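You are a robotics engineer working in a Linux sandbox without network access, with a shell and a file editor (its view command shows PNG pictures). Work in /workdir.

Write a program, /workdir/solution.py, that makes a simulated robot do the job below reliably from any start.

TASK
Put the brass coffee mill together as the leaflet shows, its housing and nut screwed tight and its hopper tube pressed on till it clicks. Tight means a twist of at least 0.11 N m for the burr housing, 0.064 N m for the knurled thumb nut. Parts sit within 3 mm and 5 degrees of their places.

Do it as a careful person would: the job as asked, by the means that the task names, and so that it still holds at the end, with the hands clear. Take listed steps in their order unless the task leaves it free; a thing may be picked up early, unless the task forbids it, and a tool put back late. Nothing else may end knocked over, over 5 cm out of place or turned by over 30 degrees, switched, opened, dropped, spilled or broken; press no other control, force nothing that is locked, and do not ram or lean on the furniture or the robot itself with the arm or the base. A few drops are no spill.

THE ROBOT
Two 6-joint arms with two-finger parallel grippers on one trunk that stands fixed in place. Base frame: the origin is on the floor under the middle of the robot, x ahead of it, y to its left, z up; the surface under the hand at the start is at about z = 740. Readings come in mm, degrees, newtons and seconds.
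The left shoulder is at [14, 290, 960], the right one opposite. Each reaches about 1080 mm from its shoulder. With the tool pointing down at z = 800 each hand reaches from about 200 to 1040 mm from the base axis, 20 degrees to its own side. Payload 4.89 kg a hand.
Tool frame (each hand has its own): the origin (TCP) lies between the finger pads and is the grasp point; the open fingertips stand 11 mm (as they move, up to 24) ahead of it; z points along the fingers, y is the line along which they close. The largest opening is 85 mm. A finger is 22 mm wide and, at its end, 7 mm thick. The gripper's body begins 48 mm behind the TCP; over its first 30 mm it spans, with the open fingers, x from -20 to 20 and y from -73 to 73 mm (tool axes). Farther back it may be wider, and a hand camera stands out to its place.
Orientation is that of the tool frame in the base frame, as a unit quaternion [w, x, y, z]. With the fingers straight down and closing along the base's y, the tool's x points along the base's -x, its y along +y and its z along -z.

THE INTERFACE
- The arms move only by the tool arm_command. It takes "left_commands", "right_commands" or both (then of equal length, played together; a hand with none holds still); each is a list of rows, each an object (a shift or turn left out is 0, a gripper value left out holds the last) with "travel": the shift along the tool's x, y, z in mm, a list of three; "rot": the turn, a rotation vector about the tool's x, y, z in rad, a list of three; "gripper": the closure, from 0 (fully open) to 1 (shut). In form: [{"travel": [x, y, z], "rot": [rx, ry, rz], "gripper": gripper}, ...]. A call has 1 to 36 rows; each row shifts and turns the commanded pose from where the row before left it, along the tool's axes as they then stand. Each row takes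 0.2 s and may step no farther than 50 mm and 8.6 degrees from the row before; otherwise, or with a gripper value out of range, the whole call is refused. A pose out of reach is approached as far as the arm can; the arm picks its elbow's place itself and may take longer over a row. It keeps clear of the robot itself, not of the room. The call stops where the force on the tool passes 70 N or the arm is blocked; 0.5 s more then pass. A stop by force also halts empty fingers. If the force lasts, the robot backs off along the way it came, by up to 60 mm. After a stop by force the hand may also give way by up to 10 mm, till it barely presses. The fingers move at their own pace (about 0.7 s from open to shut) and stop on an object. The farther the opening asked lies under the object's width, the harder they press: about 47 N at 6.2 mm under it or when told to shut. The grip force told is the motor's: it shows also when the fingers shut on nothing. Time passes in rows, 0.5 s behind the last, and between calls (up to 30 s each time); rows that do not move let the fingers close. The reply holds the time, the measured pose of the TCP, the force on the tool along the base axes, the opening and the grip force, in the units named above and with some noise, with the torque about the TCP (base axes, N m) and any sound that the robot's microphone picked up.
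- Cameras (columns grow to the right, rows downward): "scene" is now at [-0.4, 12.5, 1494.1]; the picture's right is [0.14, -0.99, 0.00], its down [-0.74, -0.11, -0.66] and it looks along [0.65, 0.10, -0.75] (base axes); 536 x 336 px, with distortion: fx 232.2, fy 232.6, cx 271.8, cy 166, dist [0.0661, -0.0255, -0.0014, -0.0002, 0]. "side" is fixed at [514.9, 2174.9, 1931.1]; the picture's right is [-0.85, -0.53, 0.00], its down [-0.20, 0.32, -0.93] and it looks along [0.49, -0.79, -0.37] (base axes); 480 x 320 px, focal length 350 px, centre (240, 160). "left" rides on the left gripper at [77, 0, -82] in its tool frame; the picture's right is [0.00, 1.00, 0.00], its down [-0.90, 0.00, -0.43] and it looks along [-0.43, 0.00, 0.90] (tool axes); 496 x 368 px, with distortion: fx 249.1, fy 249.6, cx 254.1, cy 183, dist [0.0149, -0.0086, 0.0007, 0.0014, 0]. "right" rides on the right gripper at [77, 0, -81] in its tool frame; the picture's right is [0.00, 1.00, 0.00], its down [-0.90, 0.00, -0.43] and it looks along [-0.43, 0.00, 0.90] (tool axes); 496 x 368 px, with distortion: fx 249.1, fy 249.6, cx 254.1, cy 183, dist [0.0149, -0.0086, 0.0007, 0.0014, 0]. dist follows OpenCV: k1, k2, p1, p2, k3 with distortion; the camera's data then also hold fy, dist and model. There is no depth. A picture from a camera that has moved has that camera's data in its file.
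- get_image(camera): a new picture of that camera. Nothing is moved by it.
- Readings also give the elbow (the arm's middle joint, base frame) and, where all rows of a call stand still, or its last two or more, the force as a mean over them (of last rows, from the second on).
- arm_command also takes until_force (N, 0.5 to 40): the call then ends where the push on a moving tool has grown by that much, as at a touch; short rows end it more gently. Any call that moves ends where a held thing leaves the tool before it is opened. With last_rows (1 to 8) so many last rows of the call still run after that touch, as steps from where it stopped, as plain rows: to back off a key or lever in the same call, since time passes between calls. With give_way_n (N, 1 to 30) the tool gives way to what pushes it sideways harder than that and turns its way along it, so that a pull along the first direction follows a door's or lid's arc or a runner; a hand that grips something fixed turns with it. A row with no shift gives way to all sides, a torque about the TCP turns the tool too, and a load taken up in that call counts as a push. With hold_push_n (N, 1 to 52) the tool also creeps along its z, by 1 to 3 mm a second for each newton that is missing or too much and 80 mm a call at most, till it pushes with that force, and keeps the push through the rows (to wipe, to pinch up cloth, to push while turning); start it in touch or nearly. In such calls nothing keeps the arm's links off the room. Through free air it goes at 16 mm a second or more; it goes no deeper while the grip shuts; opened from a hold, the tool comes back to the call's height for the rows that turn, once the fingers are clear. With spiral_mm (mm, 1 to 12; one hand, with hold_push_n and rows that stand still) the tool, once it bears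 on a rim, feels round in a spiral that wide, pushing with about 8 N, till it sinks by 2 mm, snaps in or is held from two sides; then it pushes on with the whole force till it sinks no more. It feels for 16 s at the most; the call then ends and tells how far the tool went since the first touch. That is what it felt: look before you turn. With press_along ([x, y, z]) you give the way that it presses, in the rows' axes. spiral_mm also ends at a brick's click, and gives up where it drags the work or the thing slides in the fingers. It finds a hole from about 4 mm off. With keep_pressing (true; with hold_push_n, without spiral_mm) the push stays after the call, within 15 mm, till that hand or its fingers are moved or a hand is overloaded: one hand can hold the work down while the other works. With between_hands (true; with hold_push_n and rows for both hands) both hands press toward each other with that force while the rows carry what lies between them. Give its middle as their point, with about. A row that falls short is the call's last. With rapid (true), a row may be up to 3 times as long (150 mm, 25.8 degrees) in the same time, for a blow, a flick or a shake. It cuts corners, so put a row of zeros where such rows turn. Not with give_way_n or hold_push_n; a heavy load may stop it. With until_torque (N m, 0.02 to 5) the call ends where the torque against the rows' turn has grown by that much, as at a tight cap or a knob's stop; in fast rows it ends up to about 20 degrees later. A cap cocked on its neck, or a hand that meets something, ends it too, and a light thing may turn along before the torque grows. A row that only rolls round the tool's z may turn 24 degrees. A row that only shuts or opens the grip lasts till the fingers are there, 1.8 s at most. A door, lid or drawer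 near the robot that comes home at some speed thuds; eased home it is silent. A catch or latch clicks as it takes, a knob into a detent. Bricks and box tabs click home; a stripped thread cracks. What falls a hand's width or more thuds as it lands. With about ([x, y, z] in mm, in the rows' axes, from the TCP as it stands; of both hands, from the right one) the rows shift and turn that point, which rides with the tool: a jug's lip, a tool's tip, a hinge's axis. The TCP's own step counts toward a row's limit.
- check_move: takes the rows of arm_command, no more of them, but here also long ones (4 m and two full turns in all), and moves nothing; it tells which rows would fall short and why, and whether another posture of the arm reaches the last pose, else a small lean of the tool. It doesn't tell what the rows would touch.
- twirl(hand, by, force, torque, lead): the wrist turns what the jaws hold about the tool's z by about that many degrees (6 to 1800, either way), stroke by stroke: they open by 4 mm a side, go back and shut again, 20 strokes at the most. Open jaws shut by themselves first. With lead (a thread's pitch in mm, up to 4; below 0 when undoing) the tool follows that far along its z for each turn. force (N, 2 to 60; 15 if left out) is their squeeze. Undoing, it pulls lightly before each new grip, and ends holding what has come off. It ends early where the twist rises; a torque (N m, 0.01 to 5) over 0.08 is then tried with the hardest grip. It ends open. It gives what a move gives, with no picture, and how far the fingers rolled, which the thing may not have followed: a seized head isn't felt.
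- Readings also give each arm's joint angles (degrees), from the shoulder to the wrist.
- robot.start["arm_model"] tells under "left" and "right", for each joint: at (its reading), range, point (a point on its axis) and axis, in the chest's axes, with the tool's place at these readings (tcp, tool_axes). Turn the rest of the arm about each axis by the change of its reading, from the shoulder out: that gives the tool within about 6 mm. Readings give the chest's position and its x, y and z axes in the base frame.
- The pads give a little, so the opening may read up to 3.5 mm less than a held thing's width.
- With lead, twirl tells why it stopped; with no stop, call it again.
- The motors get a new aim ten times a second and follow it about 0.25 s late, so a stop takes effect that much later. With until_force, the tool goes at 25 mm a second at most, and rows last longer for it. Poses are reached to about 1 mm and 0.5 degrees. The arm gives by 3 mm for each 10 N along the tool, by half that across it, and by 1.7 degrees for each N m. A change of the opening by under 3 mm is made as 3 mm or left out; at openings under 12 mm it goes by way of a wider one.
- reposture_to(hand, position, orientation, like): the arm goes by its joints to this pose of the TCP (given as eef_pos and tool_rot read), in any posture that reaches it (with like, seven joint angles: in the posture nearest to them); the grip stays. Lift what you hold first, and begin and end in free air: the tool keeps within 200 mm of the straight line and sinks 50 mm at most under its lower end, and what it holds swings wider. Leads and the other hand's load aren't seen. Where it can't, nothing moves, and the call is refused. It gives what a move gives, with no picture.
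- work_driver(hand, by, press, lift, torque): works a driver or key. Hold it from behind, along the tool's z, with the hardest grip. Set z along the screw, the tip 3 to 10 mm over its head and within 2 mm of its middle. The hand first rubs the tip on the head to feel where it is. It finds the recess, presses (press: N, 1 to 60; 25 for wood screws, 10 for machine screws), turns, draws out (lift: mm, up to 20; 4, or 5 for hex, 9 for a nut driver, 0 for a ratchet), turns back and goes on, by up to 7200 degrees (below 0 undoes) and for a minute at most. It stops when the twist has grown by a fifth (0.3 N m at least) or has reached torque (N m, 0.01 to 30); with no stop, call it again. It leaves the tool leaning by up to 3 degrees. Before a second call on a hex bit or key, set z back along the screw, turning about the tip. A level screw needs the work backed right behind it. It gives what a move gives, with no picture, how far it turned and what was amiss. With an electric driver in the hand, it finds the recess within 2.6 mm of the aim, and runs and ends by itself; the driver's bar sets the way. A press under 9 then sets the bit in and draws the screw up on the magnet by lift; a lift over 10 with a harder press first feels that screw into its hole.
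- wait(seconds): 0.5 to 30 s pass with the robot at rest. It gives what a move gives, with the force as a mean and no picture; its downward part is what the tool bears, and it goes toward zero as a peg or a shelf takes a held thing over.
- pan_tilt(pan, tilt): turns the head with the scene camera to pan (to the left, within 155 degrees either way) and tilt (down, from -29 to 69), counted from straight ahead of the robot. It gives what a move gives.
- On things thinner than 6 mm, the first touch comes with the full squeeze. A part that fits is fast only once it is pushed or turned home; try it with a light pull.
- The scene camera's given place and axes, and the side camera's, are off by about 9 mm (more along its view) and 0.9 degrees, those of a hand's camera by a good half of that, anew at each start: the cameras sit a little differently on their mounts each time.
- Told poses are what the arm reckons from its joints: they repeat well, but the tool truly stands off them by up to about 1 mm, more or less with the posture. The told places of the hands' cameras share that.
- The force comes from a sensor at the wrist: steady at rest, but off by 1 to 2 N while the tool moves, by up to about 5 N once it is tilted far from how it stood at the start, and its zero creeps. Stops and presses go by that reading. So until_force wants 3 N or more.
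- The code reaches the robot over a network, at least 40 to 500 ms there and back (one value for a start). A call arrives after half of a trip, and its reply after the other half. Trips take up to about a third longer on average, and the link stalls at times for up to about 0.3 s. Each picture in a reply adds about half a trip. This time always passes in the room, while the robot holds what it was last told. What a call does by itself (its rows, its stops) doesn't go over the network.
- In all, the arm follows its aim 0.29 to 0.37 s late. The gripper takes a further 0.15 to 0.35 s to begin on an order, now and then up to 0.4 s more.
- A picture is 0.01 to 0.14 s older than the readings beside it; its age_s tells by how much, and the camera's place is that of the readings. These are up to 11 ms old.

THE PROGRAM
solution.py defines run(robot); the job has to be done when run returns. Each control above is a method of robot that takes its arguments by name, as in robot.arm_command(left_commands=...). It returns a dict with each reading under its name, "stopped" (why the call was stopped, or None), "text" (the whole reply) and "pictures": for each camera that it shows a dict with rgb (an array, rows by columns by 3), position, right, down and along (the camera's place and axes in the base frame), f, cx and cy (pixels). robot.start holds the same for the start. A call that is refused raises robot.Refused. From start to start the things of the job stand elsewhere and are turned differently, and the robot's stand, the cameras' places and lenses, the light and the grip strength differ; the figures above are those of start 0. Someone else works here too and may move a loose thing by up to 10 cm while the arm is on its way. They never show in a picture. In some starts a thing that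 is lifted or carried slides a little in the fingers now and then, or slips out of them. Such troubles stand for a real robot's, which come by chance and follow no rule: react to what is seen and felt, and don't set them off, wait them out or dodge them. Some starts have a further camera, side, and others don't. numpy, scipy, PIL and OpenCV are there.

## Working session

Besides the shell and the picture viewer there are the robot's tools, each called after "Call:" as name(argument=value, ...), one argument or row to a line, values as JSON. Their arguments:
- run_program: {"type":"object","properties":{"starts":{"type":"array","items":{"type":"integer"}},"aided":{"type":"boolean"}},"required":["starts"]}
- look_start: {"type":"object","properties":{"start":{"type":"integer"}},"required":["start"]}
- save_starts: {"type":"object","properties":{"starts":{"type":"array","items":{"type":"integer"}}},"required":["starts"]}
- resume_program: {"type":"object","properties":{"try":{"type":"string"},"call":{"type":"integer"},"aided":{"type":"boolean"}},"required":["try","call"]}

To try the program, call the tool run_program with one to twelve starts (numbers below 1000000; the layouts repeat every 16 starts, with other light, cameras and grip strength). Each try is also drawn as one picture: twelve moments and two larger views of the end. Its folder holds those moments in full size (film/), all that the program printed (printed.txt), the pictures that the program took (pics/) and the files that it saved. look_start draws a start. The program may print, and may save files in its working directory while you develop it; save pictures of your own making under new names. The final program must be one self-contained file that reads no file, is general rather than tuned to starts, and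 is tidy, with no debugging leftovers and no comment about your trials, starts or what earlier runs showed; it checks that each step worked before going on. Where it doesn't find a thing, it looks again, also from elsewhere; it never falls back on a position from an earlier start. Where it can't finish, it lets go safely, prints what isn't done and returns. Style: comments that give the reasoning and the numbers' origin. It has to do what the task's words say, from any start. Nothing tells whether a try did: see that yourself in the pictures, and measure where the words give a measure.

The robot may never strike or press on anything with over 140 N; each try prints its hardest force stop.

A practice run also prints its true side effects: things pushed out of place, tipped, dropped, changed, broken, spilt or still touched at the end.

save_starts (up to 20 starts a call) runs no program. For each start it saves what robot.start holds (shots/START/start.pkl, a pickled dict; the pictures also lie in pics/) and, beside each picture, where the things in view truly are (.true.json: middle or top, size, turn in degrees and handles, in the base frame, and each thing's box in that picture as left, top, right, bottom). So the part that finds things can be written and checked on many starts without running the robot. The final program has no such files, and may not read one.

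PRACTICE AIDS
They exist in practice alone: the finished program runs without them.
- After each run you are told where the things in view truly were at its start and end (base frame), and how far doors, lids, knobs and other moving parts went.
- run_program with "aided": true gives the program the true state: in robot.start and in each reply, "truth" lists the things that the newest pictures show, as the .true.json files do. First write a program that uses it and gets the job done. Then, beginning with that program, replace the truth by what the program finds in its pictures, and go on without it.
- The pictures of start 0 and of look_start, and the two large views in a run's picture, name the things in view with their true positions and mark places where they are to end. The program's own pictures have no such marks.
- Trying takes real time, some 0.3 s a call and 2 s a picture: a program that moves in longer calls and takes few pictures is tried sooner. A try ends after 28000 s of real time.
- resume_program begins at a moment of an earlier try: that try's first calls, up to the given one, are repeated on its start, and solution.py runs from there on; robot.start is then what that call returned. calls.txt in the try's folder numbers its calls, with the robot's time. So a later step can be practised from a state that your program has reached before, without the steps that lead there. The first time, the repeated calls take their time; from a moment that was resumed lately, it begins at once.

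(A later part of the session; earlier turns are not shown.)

```bash
cd /workdir && cat src/p6_job.py
```

```text
# ------------------------------------------------------------------------------ the assembly

# Till they are fastened, housing and nut rest on their threads, and the tube on its catch.
REST = {**SEAT, "housing": 40.5, "tube": 62.5, "nut": 171.5}
# The narrow places that each part passes on its way down: what it has to be centred on, the
# height on the part of the opening that meets it, and the heights of the part's underside where
# they meet and where it is through. Ring and lid slide the last bit by themselves.
# A push of 4 N does not tip a part in the fingers; the spindle needs more, so that the funnel of
# its bush can shift the mill under it.
Passage = namedtuple("Passage", "guide level edge past push", defaults=[4])
PASSAGES = {
    "housing": [Passage("body", 0, 45, 40.5)],
    "spindle": [Passage("body", 0, 52, 39, 10)],
    "ring": [Passage("tip", 0, 175, 150), Passage("body", 0, 69, 65)],
    "tube": [Passage("tip", 60, 116, 85), Passage("body", 0, 69, 62.5)],
    "lid": [Passage("tip", 15, 160, 141), Passage("body", 0, 136, 133)],
    "crank": [Passage("tip", 0, 175, 169), Passage("square", 0, 162, 151)],
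    "nut": [Passage("tip", 0, 175, 171.5)],
}
# Where to try next when a part lands on an edge: places (most of them across the closing line,
# as that is how a part slides), or turns for the crank's square.
SIDESTEPS = np.vstack([np.zeros(3), circle(0.8, 0, 6), circle(1.7, 0, 2), circle(2.6, 0, 2)])
SQUARE_TURNS = [0] + [sign * angle for angle in range(5, 46, 5) for sign in (1, -1)]
# How far a part in the fingers is searched for: slid down (mm) and tipped (degrees). Seen along its
# axis, only a wide part shows its height, and only a long one its tilt.
SLIPS = {"housing": (21, 0), "spindle": (56, 24), "ring": (14, 0), "tube": (28, 9), "lid": (14, 0),
         "crank": (0, 0), "nut": (0, 0)}
# For the look from the side: how far a seated part may lean (degrees) and seem too high (mm), and
# a support halfway between those that it gets when it sits and when it is absent or cocked.
SEATING = {"housing": (0, 2.5, 0.38), "spindle": (4, 15, 0.3), "ring": (0, 2.5, 0.46), "tube": (0, 2.5, 0.48),
           "lid": (0, 2.5, 0.36), "crank": (6, 4, 0.34), "nut": (0, 2.5, 0.36)}
KNOB_ANGLE = 16    # between the crank and the middle of two shut fingers that touch its knob
STROKE = 320.0    # of the wrist's 350 degrees


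class Assembly(Bench):
    def __init__(self, robot):
        super().__init__(robot)
        self.mill = "cup"    # the name of the shape that the mill's body has so far
        self.square = 0j     # the votes on how the spindle's square is turned, as four times the angle
        self.remedies = cycle([self.straighten, self.bring])    # for a part that sits askew

    @property
    def on_mill(self):
        return [self.mill] + self.riders

    @property
    def axis(self):
        """The foot of the mill's axis."""
        return np.append(self.parts[self.mill][:2, 3], TABLE)

    @property
    def summit(self):
        return max(top(name, self.parts[name]) for name in self.on_mill)

    # Recovering

    def persist(self, step, *arguments):
        """Runs a step, and after a trouble runs it again from how things then are."""
        troubles = []
        while len(troubles) < 9:
            try:
                if troubles:
                    print(f"Trying again: {troubles[-1]}.")
                    self.recover(troubles[-1], list(map(str, troubles)).count(str(troubles[-1])) > 1)
                return step(*arguments)
            except Trouble as trouble:
                troubles.append(trouble)
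        raise troubles[-1]

    def recover(self, trouble, recurring):
        near = max(self.arms, key=lambda arm: norm(arm.aim[:3, 3] - arm.home[:3, 3])).pose[:3, 3]
        for arm in self.arms:
            if not arm.load:
                arm.release(arm.opening)
        if any(arm.station is not arm.home for arm in self.arms):
            self.park()
        if not isinstance(trouble, Missing):
            for arm in self.arms:    # a fresh grip; that is a last resort for the spindle, which cannot stand
                if arm.load and (recurring or arm.load.name != "spindle"):
                    self.unload(arm)
        elif trouble.name in self.riders:
            with suppress(Trouble):    # if it is not on the table, set_on looks for it on the mill
                self.find(trouble.name, near)
        else:
            self.find(trouble.name, near)
            self.centre_riders()

    def centre_riders(self):
        for name in self.riders:
            self.parts[name] = shifted(self.parts[name], (self.axis - self.parts[name][:3, 3]) * [1, 1, 0])

    # Measuring

    def spot_mill(self, view):
        self.parts[self.mill] = pose(self.axis)
        self.spot(view, self.mill, 10)
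        self.centre_riders()
        return self.axis

    def spot_spindle(self, view):
        """Measures how the spindle leans in its bush, till the tube's hub steadies it, and how its
        square is turned. That is faint in one picture, but stays the same, so all close ones vote."""
        if "spindle" not in self.riders:
            return
        foot, others = self.axis + SEAT["spindle"] * Z, self.hiding("spindle")
        reach = 3 if "tube" in self.riders or HEIGHT[self.mill] > SEAT["lid"] else 11
        end, support = locate(view, SHAPES["spindle"][2:], [pose(foot)], reach, (3, 3, 0, 0, 0, 0), others)
        if support < SEEN:
            return
        tip = placed(end, HEIGHT["spindle"] * Z)
        if norm(view.pose[:3, 3] - tip) < 150:
            self.square *= 0.8
            for yaw in np.arange(0, 90, 7.5):
                frame = pose(foot, leaning(tip - foot) @ turn(yaw * Z))
                flats = Contour(view, SHAPES["spindle"][1:2], frame, others + [(SHAPES["spindle"], frame)])
                self.square += flats.support()[0] * np.exp(4j * np.radians(yaw))
        self.parts["spindle"] = pose(foot, leaning(tip - foot) @ turn(np.angle(self.square, deg=True) / 4 * Z))

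    def spot_load(self, arm, views):
        """Measures the part in the fingers, where it can slide, and tip about the closing line."""
        name, across = arm.load.name, arm.pose[:3, 1]
        slide, tip = SLIPS[name]
        ahead, up = np.cross(across, Z), bool(slide) * Z
        play = np.block([[np.array([2 * ahead, 0.5 * across, up]), np.zeros((3, 3))], [np.zeros(3), across]])
        fingers = [(finger_shape(arm.opening), arm.pose)]
        guesses = [turned(shifted(arm.held, -drop * Z), angle * across, arm.pose[:3, 3])
                   for drop in range(0, slide + 1, 7) for angle in np.unique(np.linspace(-tip, tip, 13))]
        frame, support = locate(views[0], SHAPES[name], guesses, 5, play, fingers, axes=(ahead, up))
        sunk = arm.held[2, 3] - frame[2, 3]
        if support < SEEN or (sunk > 8 and name != "spindle"):
            raise Trouble(f"the {name} has moved in the fingers")
        if len(views) > 1:
            frame = refine([Contour(view, SHAPES[name], frame, fingers) for view in views], frame, (2, 2, 1, 1, 1, 0))
        elif sunk < 1.5:    # that is within the error of a single picture
            frame = shifted(frame, sunk * Z)
        arm.load = arm.load._replace(frame=inv(arm.pose) @ frame)

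    def views_of_load(self, arm):
        """Pictures that show the part in the fingers beside the mill. The spindle's top hides its
        pin from the hand that holds it, so the other hand looks; its best view of a tilt comes first."""
        if arm.load.name != "spindle":
            return [arm.look()]
        arm.station = arm.aim
        views = self.side_views((self.axis + placed(arm.held, HEIGHT["spindle"] * Z)) / 2, 3, (250, 300))
        self.travel(self.other(arm), self.other(arm).home)
        arm.station = arm.home
        arm.check_load()
        return sorted(views, key=lambda view: abs(view.tool[:3, 1] @ arm.aim[:3, 1])) + [arm.look()]

    def sits(self, name, height):
        """Whether a look from the side shows a part on the mill to be down at that height."""
        view, = self.side_views(self.axis + (height + HEIGHT[name] / 2 - 10) * Z, 1)
        self.spot_mill(view)
        frame = pose(self.axis + height * Z, levelled(self.parts[name]))
        lifts = np.arange(SEAT[name] - height - 3, 15, 0.5)
        lean, slack, least = SEATING[name]
        # The first two solids leave out the crank's knob, which tells nothing about its hub.
        support = np.max([Contour(view, SHAPES[name][:2], turned(frame, angle, frame[:3, 3]), self.hiding(name))
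                          .support(np.outer(lifts, Z)) for angle in grid(X, Y, lean, 1)], axis=0)
        lift = lifts[support.argmax()] if support.max() > least else np.nan
        self.parts[name] = at_height(self.parts[name], TABLE + height + (lift if abs(lift) > slack else 0))
        return lift <= slack

    # Setting a part on the mill

    def approach(self, arm, load):
        """The best tool pose beside the mill, from which the camera sees it past the load; None
        if the arm cannot set the load on from any side."""
        crank, height = load.name == "crank", max(SEAT[load.name], 80)
        best = 0, None
        for yaw in heading(self.parts["spindle"][:3, 0]) + np.arange(0, 360, 90) if crank else YAWS:
            seated = pose(self.axis, turn(yaw * Z)) @ inv(load.frame)
            way = [shifted(seated, level * Z) for level in (SEAT[load.name], self.summit - TABLE + 40)]
            way += [turned(way[0], angle * Z, self.axis) for angle in (-15, 15) if crank]
            # The crank's own arm would hide a mill that is straight behind it.
            aside = shifted(seated, 75 * direction(yaw_of(seated) + 35 * crank) + height * Z)
            merit = min(self.merit(arm, way, load.width + 16, None, self.on_mill + [load.name]),
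                        self.merit(arm, [aside, shifted(aside, 80 * Z)], load.width + 16, load, [load.name]))
            if merit and arm.load:    # it is best to come there straight and low, and keep off the table's border
                merit *= 1 + self.passable(arm, sweep(arm.aim, at_height(aside, arm.aim[2, 3]), 30), load.width, 20)
                merit /= 1 + self.stray([aside @ load.frame])[0] / 60
            if load.name == "spindle":    # the hand had best lean to its own side, away from the one that looks
                merit *= 2 + arm.side * direction(yaw_of(seated))[1]
            best = max(best, (merit, aside), key=first)
        return best[1]

    def fetch(self, name):
        """Takes a part with the camera straight over it, if need be after moving or righting it.
        The spindle cannot be stood on the table, so it is righted in the hand."""
        for _ in range(4):
            frame = self.parts[name]
            if tilt(frame) < 45 or name == "spindle":
                for arm, load in self.ranked(useful_holds(name, frame), self.on_mill if name in self.riders else ()):
                    if self.approach(arm, load) is not None:
                        self.take(arm, load)
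                        return arm
            self.shift(name)
        raise Trouble(f"the {name} cannot be brought upright into a hand")

    def guide(self, passage):
        """The point that a passage is centred on."""
        return self.axis if passage.guide == "body" else placed(self.parts["spindle"], HEIGHT["spindle"] * Z)

    def feed(self, arm, passage, rotation):
        """Lowers the held part through a passage. Where it lands on an edge, it is lifted and its
        lower end swung a little aside; its upper end, which the camera saw, stays."""
        lever = max(HEIGHT[arm.load.name] - passage.level, 25)
        before = passage.edge + 5
        through = min(passage.past + 5, passage.edge - 1.5)    # allows for an unseen slide in the fingers
        trials = product(SIDESTEPS[:1], SQUARE_TURNS) if passage.guide == "square" else product(SIDESTEPS, [0])
        for step, angle in trials:
            step = turn(yaw_of(arm.aim) * Z) @ step
            place = self.guide(passage) + step
            swing = turn(np.degrees(np.cross(step, Z)) / lever + angle * Z)
            start = pose([*place[:2], TABLE + before], swing @ rotation) @ inv(arm.load.frame)
            if arm.posture(start):
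                if arm.move(at_height(start, arm.aim[2, 3]), start, speed=25, until_force=6):
                    arm.centre(placed(arm.load.frame, passage.level * Z), place)
                    arm.rise(passage.past - before - 2.5, speed=10, until_force=passage.push)
                height = arm.held[2, 3] - TABLE
                if height < through:
                    return
                before = max(before, height + 3)
                arm.rise(before - height, speed=40)
        raise Trouble(f"the {arm.load.name} does not go in")

    def bring(self, name):
        """Brings a part to the mill, lowers it into place and lets go."""
        arm = next((arm for arm in self.arms if arm.load), None) or self.fetch(name)
        aside = self.approach(arm, arm.load)
        if aside is None:
            raise Trouble(f"the {arm.name} arm cannot bring the {name} to the mill")
        self.travel(arm, aside)
        # Part and mill are measured in the same pictures, so what is left of the camera's error drops out.
        views = self.views_of_load(arm)
        for view, axis in [(view, self.spot_mill(view)) for view in views]:
            view.told = shifted(view.told, self.axis - axis)
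        self.spot_load(arm, views)
        if name != "ring":    # with that, the camera is too low to see the tip
            self.spot_spindle(views[0])
        rotation = levelled(arm.held)
        if name == "crank":
            rotation = turn(wrapped(heading(self.parts["spindle"][:3, 0]) - heading(rotation[:, 0]), 90) * Z) @ rotation
        try:
            self.travel(arm, pose([*self.guide(PASSAGES[name][0])[:2], self.summit + 10], rotation) @ inv(arm.load.frame))
            if "spindle" in self.riders:
                view = arm.look()
                self.spot_load(arm, [view])
                if name != "tube":    # its hub would be taken for the tip
                    self.spot_spindle(view)
            for passage in PASSAGES[name]:
                self.feed(arm, passage, rotation)
        except Missing:    # from here it may well have fallen into its place
            self.parts[name] = pose(self.axis + REST[name] * Z, rotation)
            raise
        self.let_go(arm, name, levelled(arm.held))

    def let_go(self, arm, name, rotation):
        arm.release(GRIPS[name][0])
        self.parts[name] = pose(self.axis + REST[name] * Z, rotation)
        view = arm.look()
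        self.spot(view, name, 8)
        self.spot_spindle(view)

    def straighten(self, name):
        """Pinches a cocked part from two sides in turn. That levels and centres it, so that it drops."""
        frame = pose(self.axis + PASSAGES[name][-1].past * Z, levelled(self.parts[name]))
        closing = np.zeros(3)
        for arm, load in self.ranked(holds(name, frame, [PLUMB]), self.on_mill):
            tool = frame @ inv(load.frame)
            if abs(tool[:3, 1] @ closing) < 0.3:
                self.travel(arm, shifted(tool, 45 * Z), load.width + 28)
                if arm.move(tool, speed=25, until_force=6):
                    arm.jaws(load.width - 3)
                self.let_go(arm, name, frame[:3, :3])
                if closing.any():
                    return
                closing = tool[:3, 1]

    def set_on(self, name):
        """Sees to it that a part rests on the mill as it should."""
        if name not in self.riders:
            self.bring(name)
        if not self.sits(name, REST[name]):
            with suppress(Trouble):
                self.find(name, self.axis)    # it may have fallen off
            if name in self.riders:
                next(self.remedies)(name)
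            raise Trouble(f"the {name} did not sit right")

    def join(self, name):
        """From now on a seated part counts as one with the mill's body."""
        del self.parts[name]
        self.parts["mill up to the " + name] = self.parts.pop(self.mill)
        self.mill = "mill up to the " + name

    def fit_loosely(self, name):
        self.set_on(name)
        self.join(name)

    # Fastening

    def overhead(self, name, width, low):
        """The arm that best reaches a part on the mill from straight above, and its hold there."""
        self.parts[name] = frame = pose(self.parts[name][:3, 3])
        tools = [grasp(placed(frame, low * Z), yaw, 0, width) for yaw in YAWS]
        ranked = self.ranked([(tool, Load(name, inv(tool) @ frame, width)) for tool in tools], self.on_mill)
        if not ranked:
            raise Trouble(f"no hand reaches the {name} from above")
        return ranked[0]

    def screw(self, arm, load, lead, squeeze, pushes, torque):
        """Turns a part clockwise, one stroke for each push, till it twice refuses at that torque."""
        lowest, height = TABLE + SEAT[load.name] + inv(load.frame)[2, 3], arm.aim[2, 3]
        for push in pushes:
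            # The hand follows the part down, but must not grip what is underneath.
            height = max(lowest, min(height, arm.aim[2, 3]) if push else 0)
            arm.move(at_height(arm.aim, height))
            arm.spin(-STROKE / 2 - arm.roll, rest=2)
            arm.trim()
            zero = arm.force
            arm.jaws(load.width - squeeze)
            arm.bear(push, zero)
            tight = not arm.spin(STROKE - 40, lead, until_torque=torque)
            if tight:
                arm.bear(push, zero)
                tight = not arm.spin(45, roll_speed=10, until_torque=torque)
            arm.release(load.width)
            if tight:
                return
        raise Trouble(f"the {load.name} does not come tight")

    def check_home(self, name):
        if not self.sits(name, SEAT[name]):
            raise Trouble(f"the {name} is not down on its seat")

    def fit_housing(self):
        """The fingertips grip the spigot and bear on the shoulder under it. The push holds the cup
        still by its friction on the table, some 0.011 N m per N."""
        self.set_on("housing")
        arm, load = self.overhead("housing", 45, 26.5)
        self.reach_for(arm, load)
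        self.screw(arm, load, 2.0, 8, (12, 22, 22, 28, 34, 40), 0.16)
        self.check_home("housing")
        self.join("housing")

    def fit_tube(self):
        """Presses on the rim with both fingertips, harder and harder, till the catch clicks."""
        self.set_on("tube")
        arm, load = self.overhead("tube", 42, HEIGHT["tube"] + 3)
        self.travel(arm, shifted(self.parts["tube"] @ inv(load.frame), 20 * Z), load.width)
        self.spot(arm.look(), "tube", 6)
        arm.move(self.parts["tube"] @ inv(load.frame), rest=2)
        zero = arm.force
        for push in range(12, 61, 8):
            arm.bear(push, zero)
            clicked = any("snap" in each.heard for each in self.arms)
            if clicked:
                break
        arm.ease()
        arm.rise(15)
        if not clicked:
            raise Trouble("the tube does not click")
        self.check_home("tube")
        self.join("tube")

    def crank_stop(self, helper):
        """A pose for the helper's shut fingers just ahead of the knob, so that the spindle cannot
        turn along with the nut."""
        best = 0, None
        for ahead, pitch in product(range(25, 330, 10), (70, 60)):
            bearing = heading(self.parts["crank"][:3, 0]) - ahead
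            tool = grasp(self.axis + (KNOB_REACH - 8) * direction(bearing) + (SEAT["crank"] + 4) * Z, bearing + 180, pitch, 0)
            merit = self.merit(helper, [tool, shifted(tool, 60 * Z)], 0, None, ["crank"])
            best = max(best, (merit * (1 - ahead / 1000), tool), key=first)
        if best[1] is None:
            raise Trouble("the second hand cannot get at the crank")
        return best[1]

    def centre_crank(self, arm, load, helper):
        """Tightening leaves the crank 5 degrees askew, at the end of its play on the square. While
        one hand holds the nut, the other closes round the knob where that belongs."""
        fork = turned(helper.aim, (KNOB_ANGLE - 5) * Z, self.axis)
        if self.merit(helper, [fork, shifted(fork, 45 * Z)], 45, None, ["crank"]):
            arm.jaws(load.width - 2.5)
            helper.rise(45)
            helper.move(shifted(fork, 45 * Z), opening=45)
            if helper.move(fork, speed=25, until_force=5):
                helper.jaws(20)    # the knob is 19 thick
                helper.jaws(45)
            arm.release(load.width)

    def fit_nut(self):
        self.set_on("nut")
        arm, load = self.overhead("nut", 19, 4)
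        helper = self.other(arm)
        arm.station = self.parts["nut"] @ inv(load.frame)
        post = self.crank_stop(helper)
        arm.station = arm.home
        self.travel(helper, shifted(post, 45 * Z), 0)
        if not helper.move(post, speed=25, until_force=5):
            raise Trouble("the fingers met something on their way to the crank")
        helper.station = post
        self.reach_for(arm, load)
        # The crank will come round till its knob meets the fingers.
        self.parts["crank"] = pose(self.parts["crank"][:3, 3], turn((yaw_of(post) + 180 + KNOB_ANGLE) * Z))
        # Once the thread has taken, it draws the nut down by itself.
        self.screw(arm, load, 1.0, 2.5, [5, 5] + [0] * 12, 0.11)
        self.centre_crank(arm, load, helper)
        self.park()
        self.check_home("nut")

    def site_cup(self):
        """The mill is built where both hands reach it and have room."""
        while tilt(self.parts["cup"]) > 45:
            self.shift("cup")
        if stretch(self.axis) > 830 or cdist([self.axis], self.free_spots("cup")).min() > 8:
            self.shift("cup")

    def steps(self):
        return [("find the parts", self.explore),
                ("stand the cup within reach", self.site_cup),
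                ("screw the burr housing into the cup", self.fit_housing),
                ("put the spindle in", self.set_on, "spindle"),
                ("put the ring burr in", self.fit_loosely, "ring"),
                ("press the hopper tube on", self.fit_tube),
                ("put the lid on", self.fit_loosely, "lid"),
                ("put the crank on", self.set_on, "crank"),
                ("screw the thumb nut on", self.fit_nut)]


def run(robot):
    assembly = Assembly(robot)
    steps = assembly.steps()
    try:
        while steps:
            assembly.persist(*steps[0][1:])
            print("Done:", steps.pop(0)[0])
    except Trouble as trouble:
        print(f"Stopped: {trouble}. Not done: {', '.join(map(first, steps))}.")
    assembly.leave()
```

```bash
cd /workdir && cat src/p1_base.py src/p4_arm.py
```

```text
"""Assembles the brass coffee mill in the order of its leaflet.

Cup, burr housing (screwed), spindle, ring burr, hopper tube (pressed till it clicks), lid,
crank, thumb nut (screwed).

All seeing is done with the two hand cameras. Colour blobs tell roughly where the parts lie;
the edges of small geometric models, fitted to close pictures, then tell exactly where a part is
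on the table, in the fingers or on the mill. Every part is lowered under a force guard, and the
height at which it comes to rest tells whether it went in.

Units are mm, degrees, N and N m. A pose is a 4 x 4 matrix in the base frame. A part's own frame
has its origin in the middle of its underside and z along its axis, up as it sits in the mill.
"""
from collections import namedtuple
from contextlib import suppress
from functools import cached_property
from itertools import cycle, product
from operator import itemgetter

import cv2
import numpy as np
from numpy.linalg import inv, norm
from scipy.spatial.distance import cdist
from scipy.spatial.transform import Rotation

TABLE = 740.0
X, Y, Z = np.eye(3)
first = itemgetter(0)


class Trouble(Exception):
    """A step did not work out; the message says why."""


class Missing(Trouble):
    """A part is not where it was thought to be, and has to be looked for."""

    def __init__(self, name, how):
        super().__init__(f"the {name} {how}")
        self.name = name


# ---------------------------------------------------------------------------------- geometry

def pose(position=(0, 0, 0), rotation=np.eye(3)):
    matrix = np.eye(4)
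    matrix[:3, :3], matrix[:3, 3] = rotation, position
    return matrix


def turn(vector):
    """The rotation matrix of a rotation vector in degrees."""
    return Rotation.from_rotvec(vector, degrees=True).as_matrix()


def turn_of(rotation):
    return Rotation.from_matrix(rotation[:3, :3]).as_rotvec(degrees=True)


def shifted(frame, shift):
    return pose(shift) @ frame


def at_height(frame, height):
    return shifted(frame, (height - frame[2, 3]) * Z)


def turned(frame, vector, centre):
    """The pose turned by a rotation vector (base axes) about a point."""
    return pose(centre, turn(vector)) @ pose(-np.asarray(centre)) @ frame


def placed(frame, points):
    return np.asarray(points) @ frame[:3, :3].T + frame[:3, 3]


def between(start, goal, share):
    rotation = start[:3, :3] @ turn(share * turn_of(inv(start) @ goal))
    return pose(start[:3, 3] + share * (goal[:3, 3] - start[:3, 3]), rotation)


def unit(vectors):
    return vectors / (norm(vectors, axis=-1, keepdims=True) + 1e-12)


def heading(vector):
    return np.degrees(np.arctan2(vector[1], vector[0]))


def direction(degrees):
    return turn(degrees * Z)[:, 0]


def wrapped(angle, period=360.0):
    return (angle + period / 2) % period - period / 2


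def tilt(frame):
    return np.degrees(np.arccos(np.clip(frame[2, 2], -1, 1)))


def lies(frame):
    return abs(tilt(frame) - 90) < 45


def leaning(axis):
    """The least rotation that takes the vertical to an axis."""
    return turn(np.degrees(np.arccos(np.clip(unit(axis)[2], -1, 1))) * unit(np.cross(Z, axis)))


def levelled(frame):
    """The frame's rotation with its tilt taken out."""
    return leaning(frame[:3, 2]).T @ frame[:3, :3]


def attitude(yaw, pitch):
    """Tool axes with the fingers closing level: pointing down, then tipped by pitch towards the
    heading yaw. A negative pitch swings the camera up, over the fingertips."""
    return turn(yaw * Z) @ turn(-pitch * Y) @ np.diag([-1.0, 1.0, -1.0])


def yaw_of(tool):
    return heading(tool[:3, 1]) - 90


# -------------------------------------------------------------------------------------- arms

FULL_OPENING = 85.2
# Link sizes, read off robot.start["arm_model"].
SHOULDER = np.array([60.0, 420.0, 960.0])
UPPER_ARM, FOREARM, ARM_OFFSET, WRIST_LINK, HAND_LENGTH = 425.0, 392.0, 134.0, 100.0, 242.0
# The joints' ranges, less a margin that also keeps off the stretched elbow and the straight wrist.
JOINT_LOW = np.array([-100, -60, 16, -50, 18, -170])
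JOINT_HIGH = np.array([100, 100, 150, 260, 162, 170])
CAMERA, SIGHT = np.array([77, 0, -82]), np.array([-0.43, 0, 0.9])    # the hand camera's place and axis
ROW_TIME = 0.2
ROWS_PER_CALL = 36
GIVE = np.array([0.15, 0.15, 0.42])    # mm per N, measured with the tool pointing down

# A part in the fingers: its pose in the tool frame and its width between the pads.
Load = namedtuple("Load", "name frame width")


def stretch(place):
    """How far the farther shoulder is from a place."""
    return np.hypot(place[0] - SHOULDER[0], abs(place[1]) + SHOULDER[1])


def hand_balls(opening):
    """Balls (x, y, z, radius) in the tool frame that wrap the gripper and its camera."""
    tip, side = fingertip(opening), opening / 2
    finger = [(x, side + 3.5, tip - back, 6.5) for x in (-5.5, 5.5) for back in (5, 15)]
    finger += [(0, side + 7, tip - 31, 13), (0, side + 13, tip - 50, 17), (0, 30 + side / 2, -50, 24)]
    body = [(0, 0, -68, 22), (0, 0, -105, 42), (0, 0, -150, 44), (0, 0, -195, 46),
            (-38, 0, -97, 25), (50, 0, -95, 16), (77, 0, -86, 21)]
    return np.array(finger + [(x, -y, z, r) for x, y, z, r in finger] + body)


class Arm:
    """One arm: its kinematics, its readings and the rows that move it."""

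    def __init__(self, robot, readings, name):
        self.robot, self.readings, self.name = robot, readings, name
        self.side = 1 if name == "left" else -1
        self.shoulder = SHOULDER * [1, self.side, 1]
        self.aim = self.pose      # rows add to the commanded pose, so that is kept track of
        self.mount = np.eye(4)    # the camera's true pose in the frame of its told one
        self.home = pose([430, self.side * 560, 1060], attitude(0, 0))    # out of the other arm's way
        self.station = self.aim   # where it waits while the other arm works
        self.load = None
        self.stopped, self.heard = None, ""

    @property
    def pose(self):
        w, x, y, z = self.readings[self.name + "_tool_rot"]
        return pose(self.readings[self.name + "_eef_pos"], Rotation.from_quat([x, y, z, w]).as_matrix())

    @property
    def opening(self):
        return self.readings[self.name + "_grip_width"]

    @property
    def force(self):
        return np.array(self.readings.get(self.name + "_mean force", self.readings[self.name + "_wrist_force"]))

    @property
    def roll(self):
        """The wrist's last joint, counted in the sense of a turn about the tool's z."""
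        return -self.side * self.readings[self.name + "_joint angles"][6]

    def posture(self, tool):
        """The six joint angles for a tool pose and balls along the links, or None if out of range."""
        wrist = tool[:3, 3] - HAND_LENGTH * tool[:3, 2] - self.shoulder
        if norm(wrist[:2]) < 2 * ARM_OFFSET:
            return None
        swing = np.arctan2(wrist[1], wrist[0]) + self.side * np.arcsin(ARM_OFFSET / norm(wrist[:2]))
        out = np.array([np.cos(swing), np.sin(swing), 0])
        across = np.array([-out[1], out[0], 0])
        link = unit(np.cross(tool[:3, 2], across))
        knuckle = wrist - WRIST_LINK * link
        cosine = (knuckle @ out) ** 2 + knuckle[2] ** 2 - UPPER_ARM ** 2 - FOREARM ** 2
        cosine /= 2 * UPPER_ARM * FOREARM
        if abs(cosine) > 1:
            return None
        bend = np.arccos(cosine)
        lean = np.arctan2(knuckle @ out, knuckle[2]) - np.arctan2(FOREARM * np.sin(bend), UPPER_ARM + FOREARM * cosine)
        back = -self.side * tool[:3, 2]
        joints = np.degrees([-self.side * swing, lean, bend, lean + bend + np.arctan2(link[2], link @ out),
                             np.arccos(np.clip(back @ across, -1, 1)),
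                             np.arctan2(np.cross(-link, tool[:3, 0]) @ back, -link @ tool[:3, 0])])
        if (joints < JOINT_LOW).any() or (joints > JOINT_HIGH).any():
            return None
        elbow = UPPER_ARM * (np.sin(lean) * out + np.cos(lean) * Z)
        corner = knuckle - (knuckle @ across) * across
        centres = np.vstack([np.linspace(elbow, corner, 6), np.linspace(corner, knuckle, 3)[1:],
                             np.linspace(knuckle, wrist, 3)[1:]]) + self.shoulder
        return joints, np.c_[centres, np.full(len(centres), 57.0)]

    def balls(self, tool, opening):
        """Balls in the base frame that wrap hand and arm, or None if the pose is out of range."""
        posture = self.posture(tool)
        if posture is None:
            return None
        hand = hand_balls(min(opening, FULL_OPENING))
        return np.vstack([np.c_[placed(tool, hand[:, :3]), hand[:, 3]], posture[1]])

    def call(self, control, **arguments):
        try:
            reply = getattr(self.robot, control)(**arguments)
        except self.robot.Refused as refusal:
            self.aim = self.pose
            raise Trouble(f"the {self.name} arm refuses a move ({refusal})") from refusal
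        self.readings.update(reply)
        self.stopped = reply["stopped"]
        self.heard += str(reply.get("heard") or "")
        if self.stopped:    # the robot then goes on from where the tool is
            self.aim = self.pose

    def row_to(self, goal):
        """One row. The robot rounds rows to 0.1 mm, so the aim is advanced by the rounded row."""
        step = inv(self.aim) @ goal
        travel, rot = np.round(step[:3, 3], 1), np.round(np.radians(turn_of(step)), 3)
        if abs(rot[2]) > np.radians(8.3):    # only a pure roll may be that fast
            rot[:2] = 0
        self.aim = self.aim @ pose(travel, turn(np.degrees(rot)))
        return {"travel": travel.tolist(), "rot": rot.tolist()}

    def move(self, *goals, speed=150.0, roll_speed=115.0, opening=None, rest=0, **options):
        """Straight lines through the goals; returns whether the call ran to its end."""
        rows = []
        for goal in goals:
            start = self.aim
            swing = turn_of(inv(start) @ goal)
            way = norm(goal[:3, 3] - start[:3, 3])
            rolls = norm(swing[:2]) < 0.3 and way < 0.02 * abs(swing[2])
            time = max(way / speed, norm(swing) / (roll_speed if rolls else 40.0))    # rows of 24 or 8.6 degrees
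            count = int(np.ceil(time / ROW_TIME - 1e-3))
            rows += [self.row_to(between(start, goal, (k + 1) / count)) for k in range(count)]
        rows += [{} for _ in range(rest if rows else max(rest, 1))]
        if opening is not None:
            rows[0]["gripper"] = float(np.clip(1 - opening / FULL_OPENING, 0, 1))
        for done in range(0, len(rows), ROWS_PER_CALL):
            self.call("arm_command", **{self.name + "_commands": rows[done:done + ROWS_PER_CALL]}, **options)
            self.check_load()
            if self.stopped:
                return False
        return True

    def trim(self):
        """Small errors add up over the rows. Out of touch, the reading shows where they have led."""
        miss = self.pose[:3, 3] - self.aim[:3, 3]
        if abs(miss).max() > 0.8:    # up to that, it is the arm's own scatter
            goal, self.aim = self.aim, shifted(self.aim, miss)
            self.move(goal, rest=1)

    def rise(self, height, **options):
        return self.move(shifted(self.aim, height * Z), **options)

    def jaws(self, opening):
        self.move(opening=opening)

    def spin(self, angle, lead=0.0, **options):
        """Rolls the tool about its own z, advancing by lead per turn."""
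        steps = np.linspace(0, angle, int(abs(angle) / 92) + 2)[1:]
        return self.move(*[self.aim @ pose(lead * step / 360 * Z, turn(step * Z)) for step in steps], **options)

    def centre(self, point, place):
        """Brings a point (tool frame) over a place. The arm only stops at whole
        millimetres, so the last fraction is made up by leaning the hand, by a degree at most."""
        for _ in range(3):
            lever = self.pose[:3, :3] @ point
            miss = (place - placed(self.pose, point)) * [1, 1, 0]
            if abs(miss).max() > 0.6:
                self.move(shifted(self.aim, np.round(miss)))
            elif norm(miss) > 0.2 and lever[2] < -20:
                lean = np.degrees(np.cross(lever[2] * Z, miss)) / lever[2] ** 2
                self.move(turned(self.aim, lean, self.aim[:3, 3]))

    def bear(self, push, zero):
        """Bears down with that force and no sideways load; zero is the force read out of touch."""
        for _ in range(3):
            miss = push * Z - (self.force - zero)
            if norm(miss) > 2.5:
                self.move(shifted(self.aim, -GIVE * miss), speed=25, rest=2)

    def ease(self):
        """Takes back a push, so that the hand does not spring down when it lets go."""
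        bent = self.pose[2, 3] - self.aim[2, 3]
        if bent > 0.7:
            self.rise(bent, speed=40)

    @property
    def held(self):
        """The pose of the part in the fingers."""
        return self.pose @ self.load.frame

    def check_load(self):
        if self.load and not -3.6 < self.opening - self.load.width < 2:    # the pads give by up to 3.5 mm
            name, self.load = self.load.name, None
            raise Missing(name, "is not in the fingers")

    def release(self, width):
        self.load = None
        self.ease()
        self.jaws(width + 16)

    def look(self):
        picture = self.robot.get_image(camera=self.name)["pictures"][self.name]
        return View(picture, self.mount, self.pose, self.opening)
```

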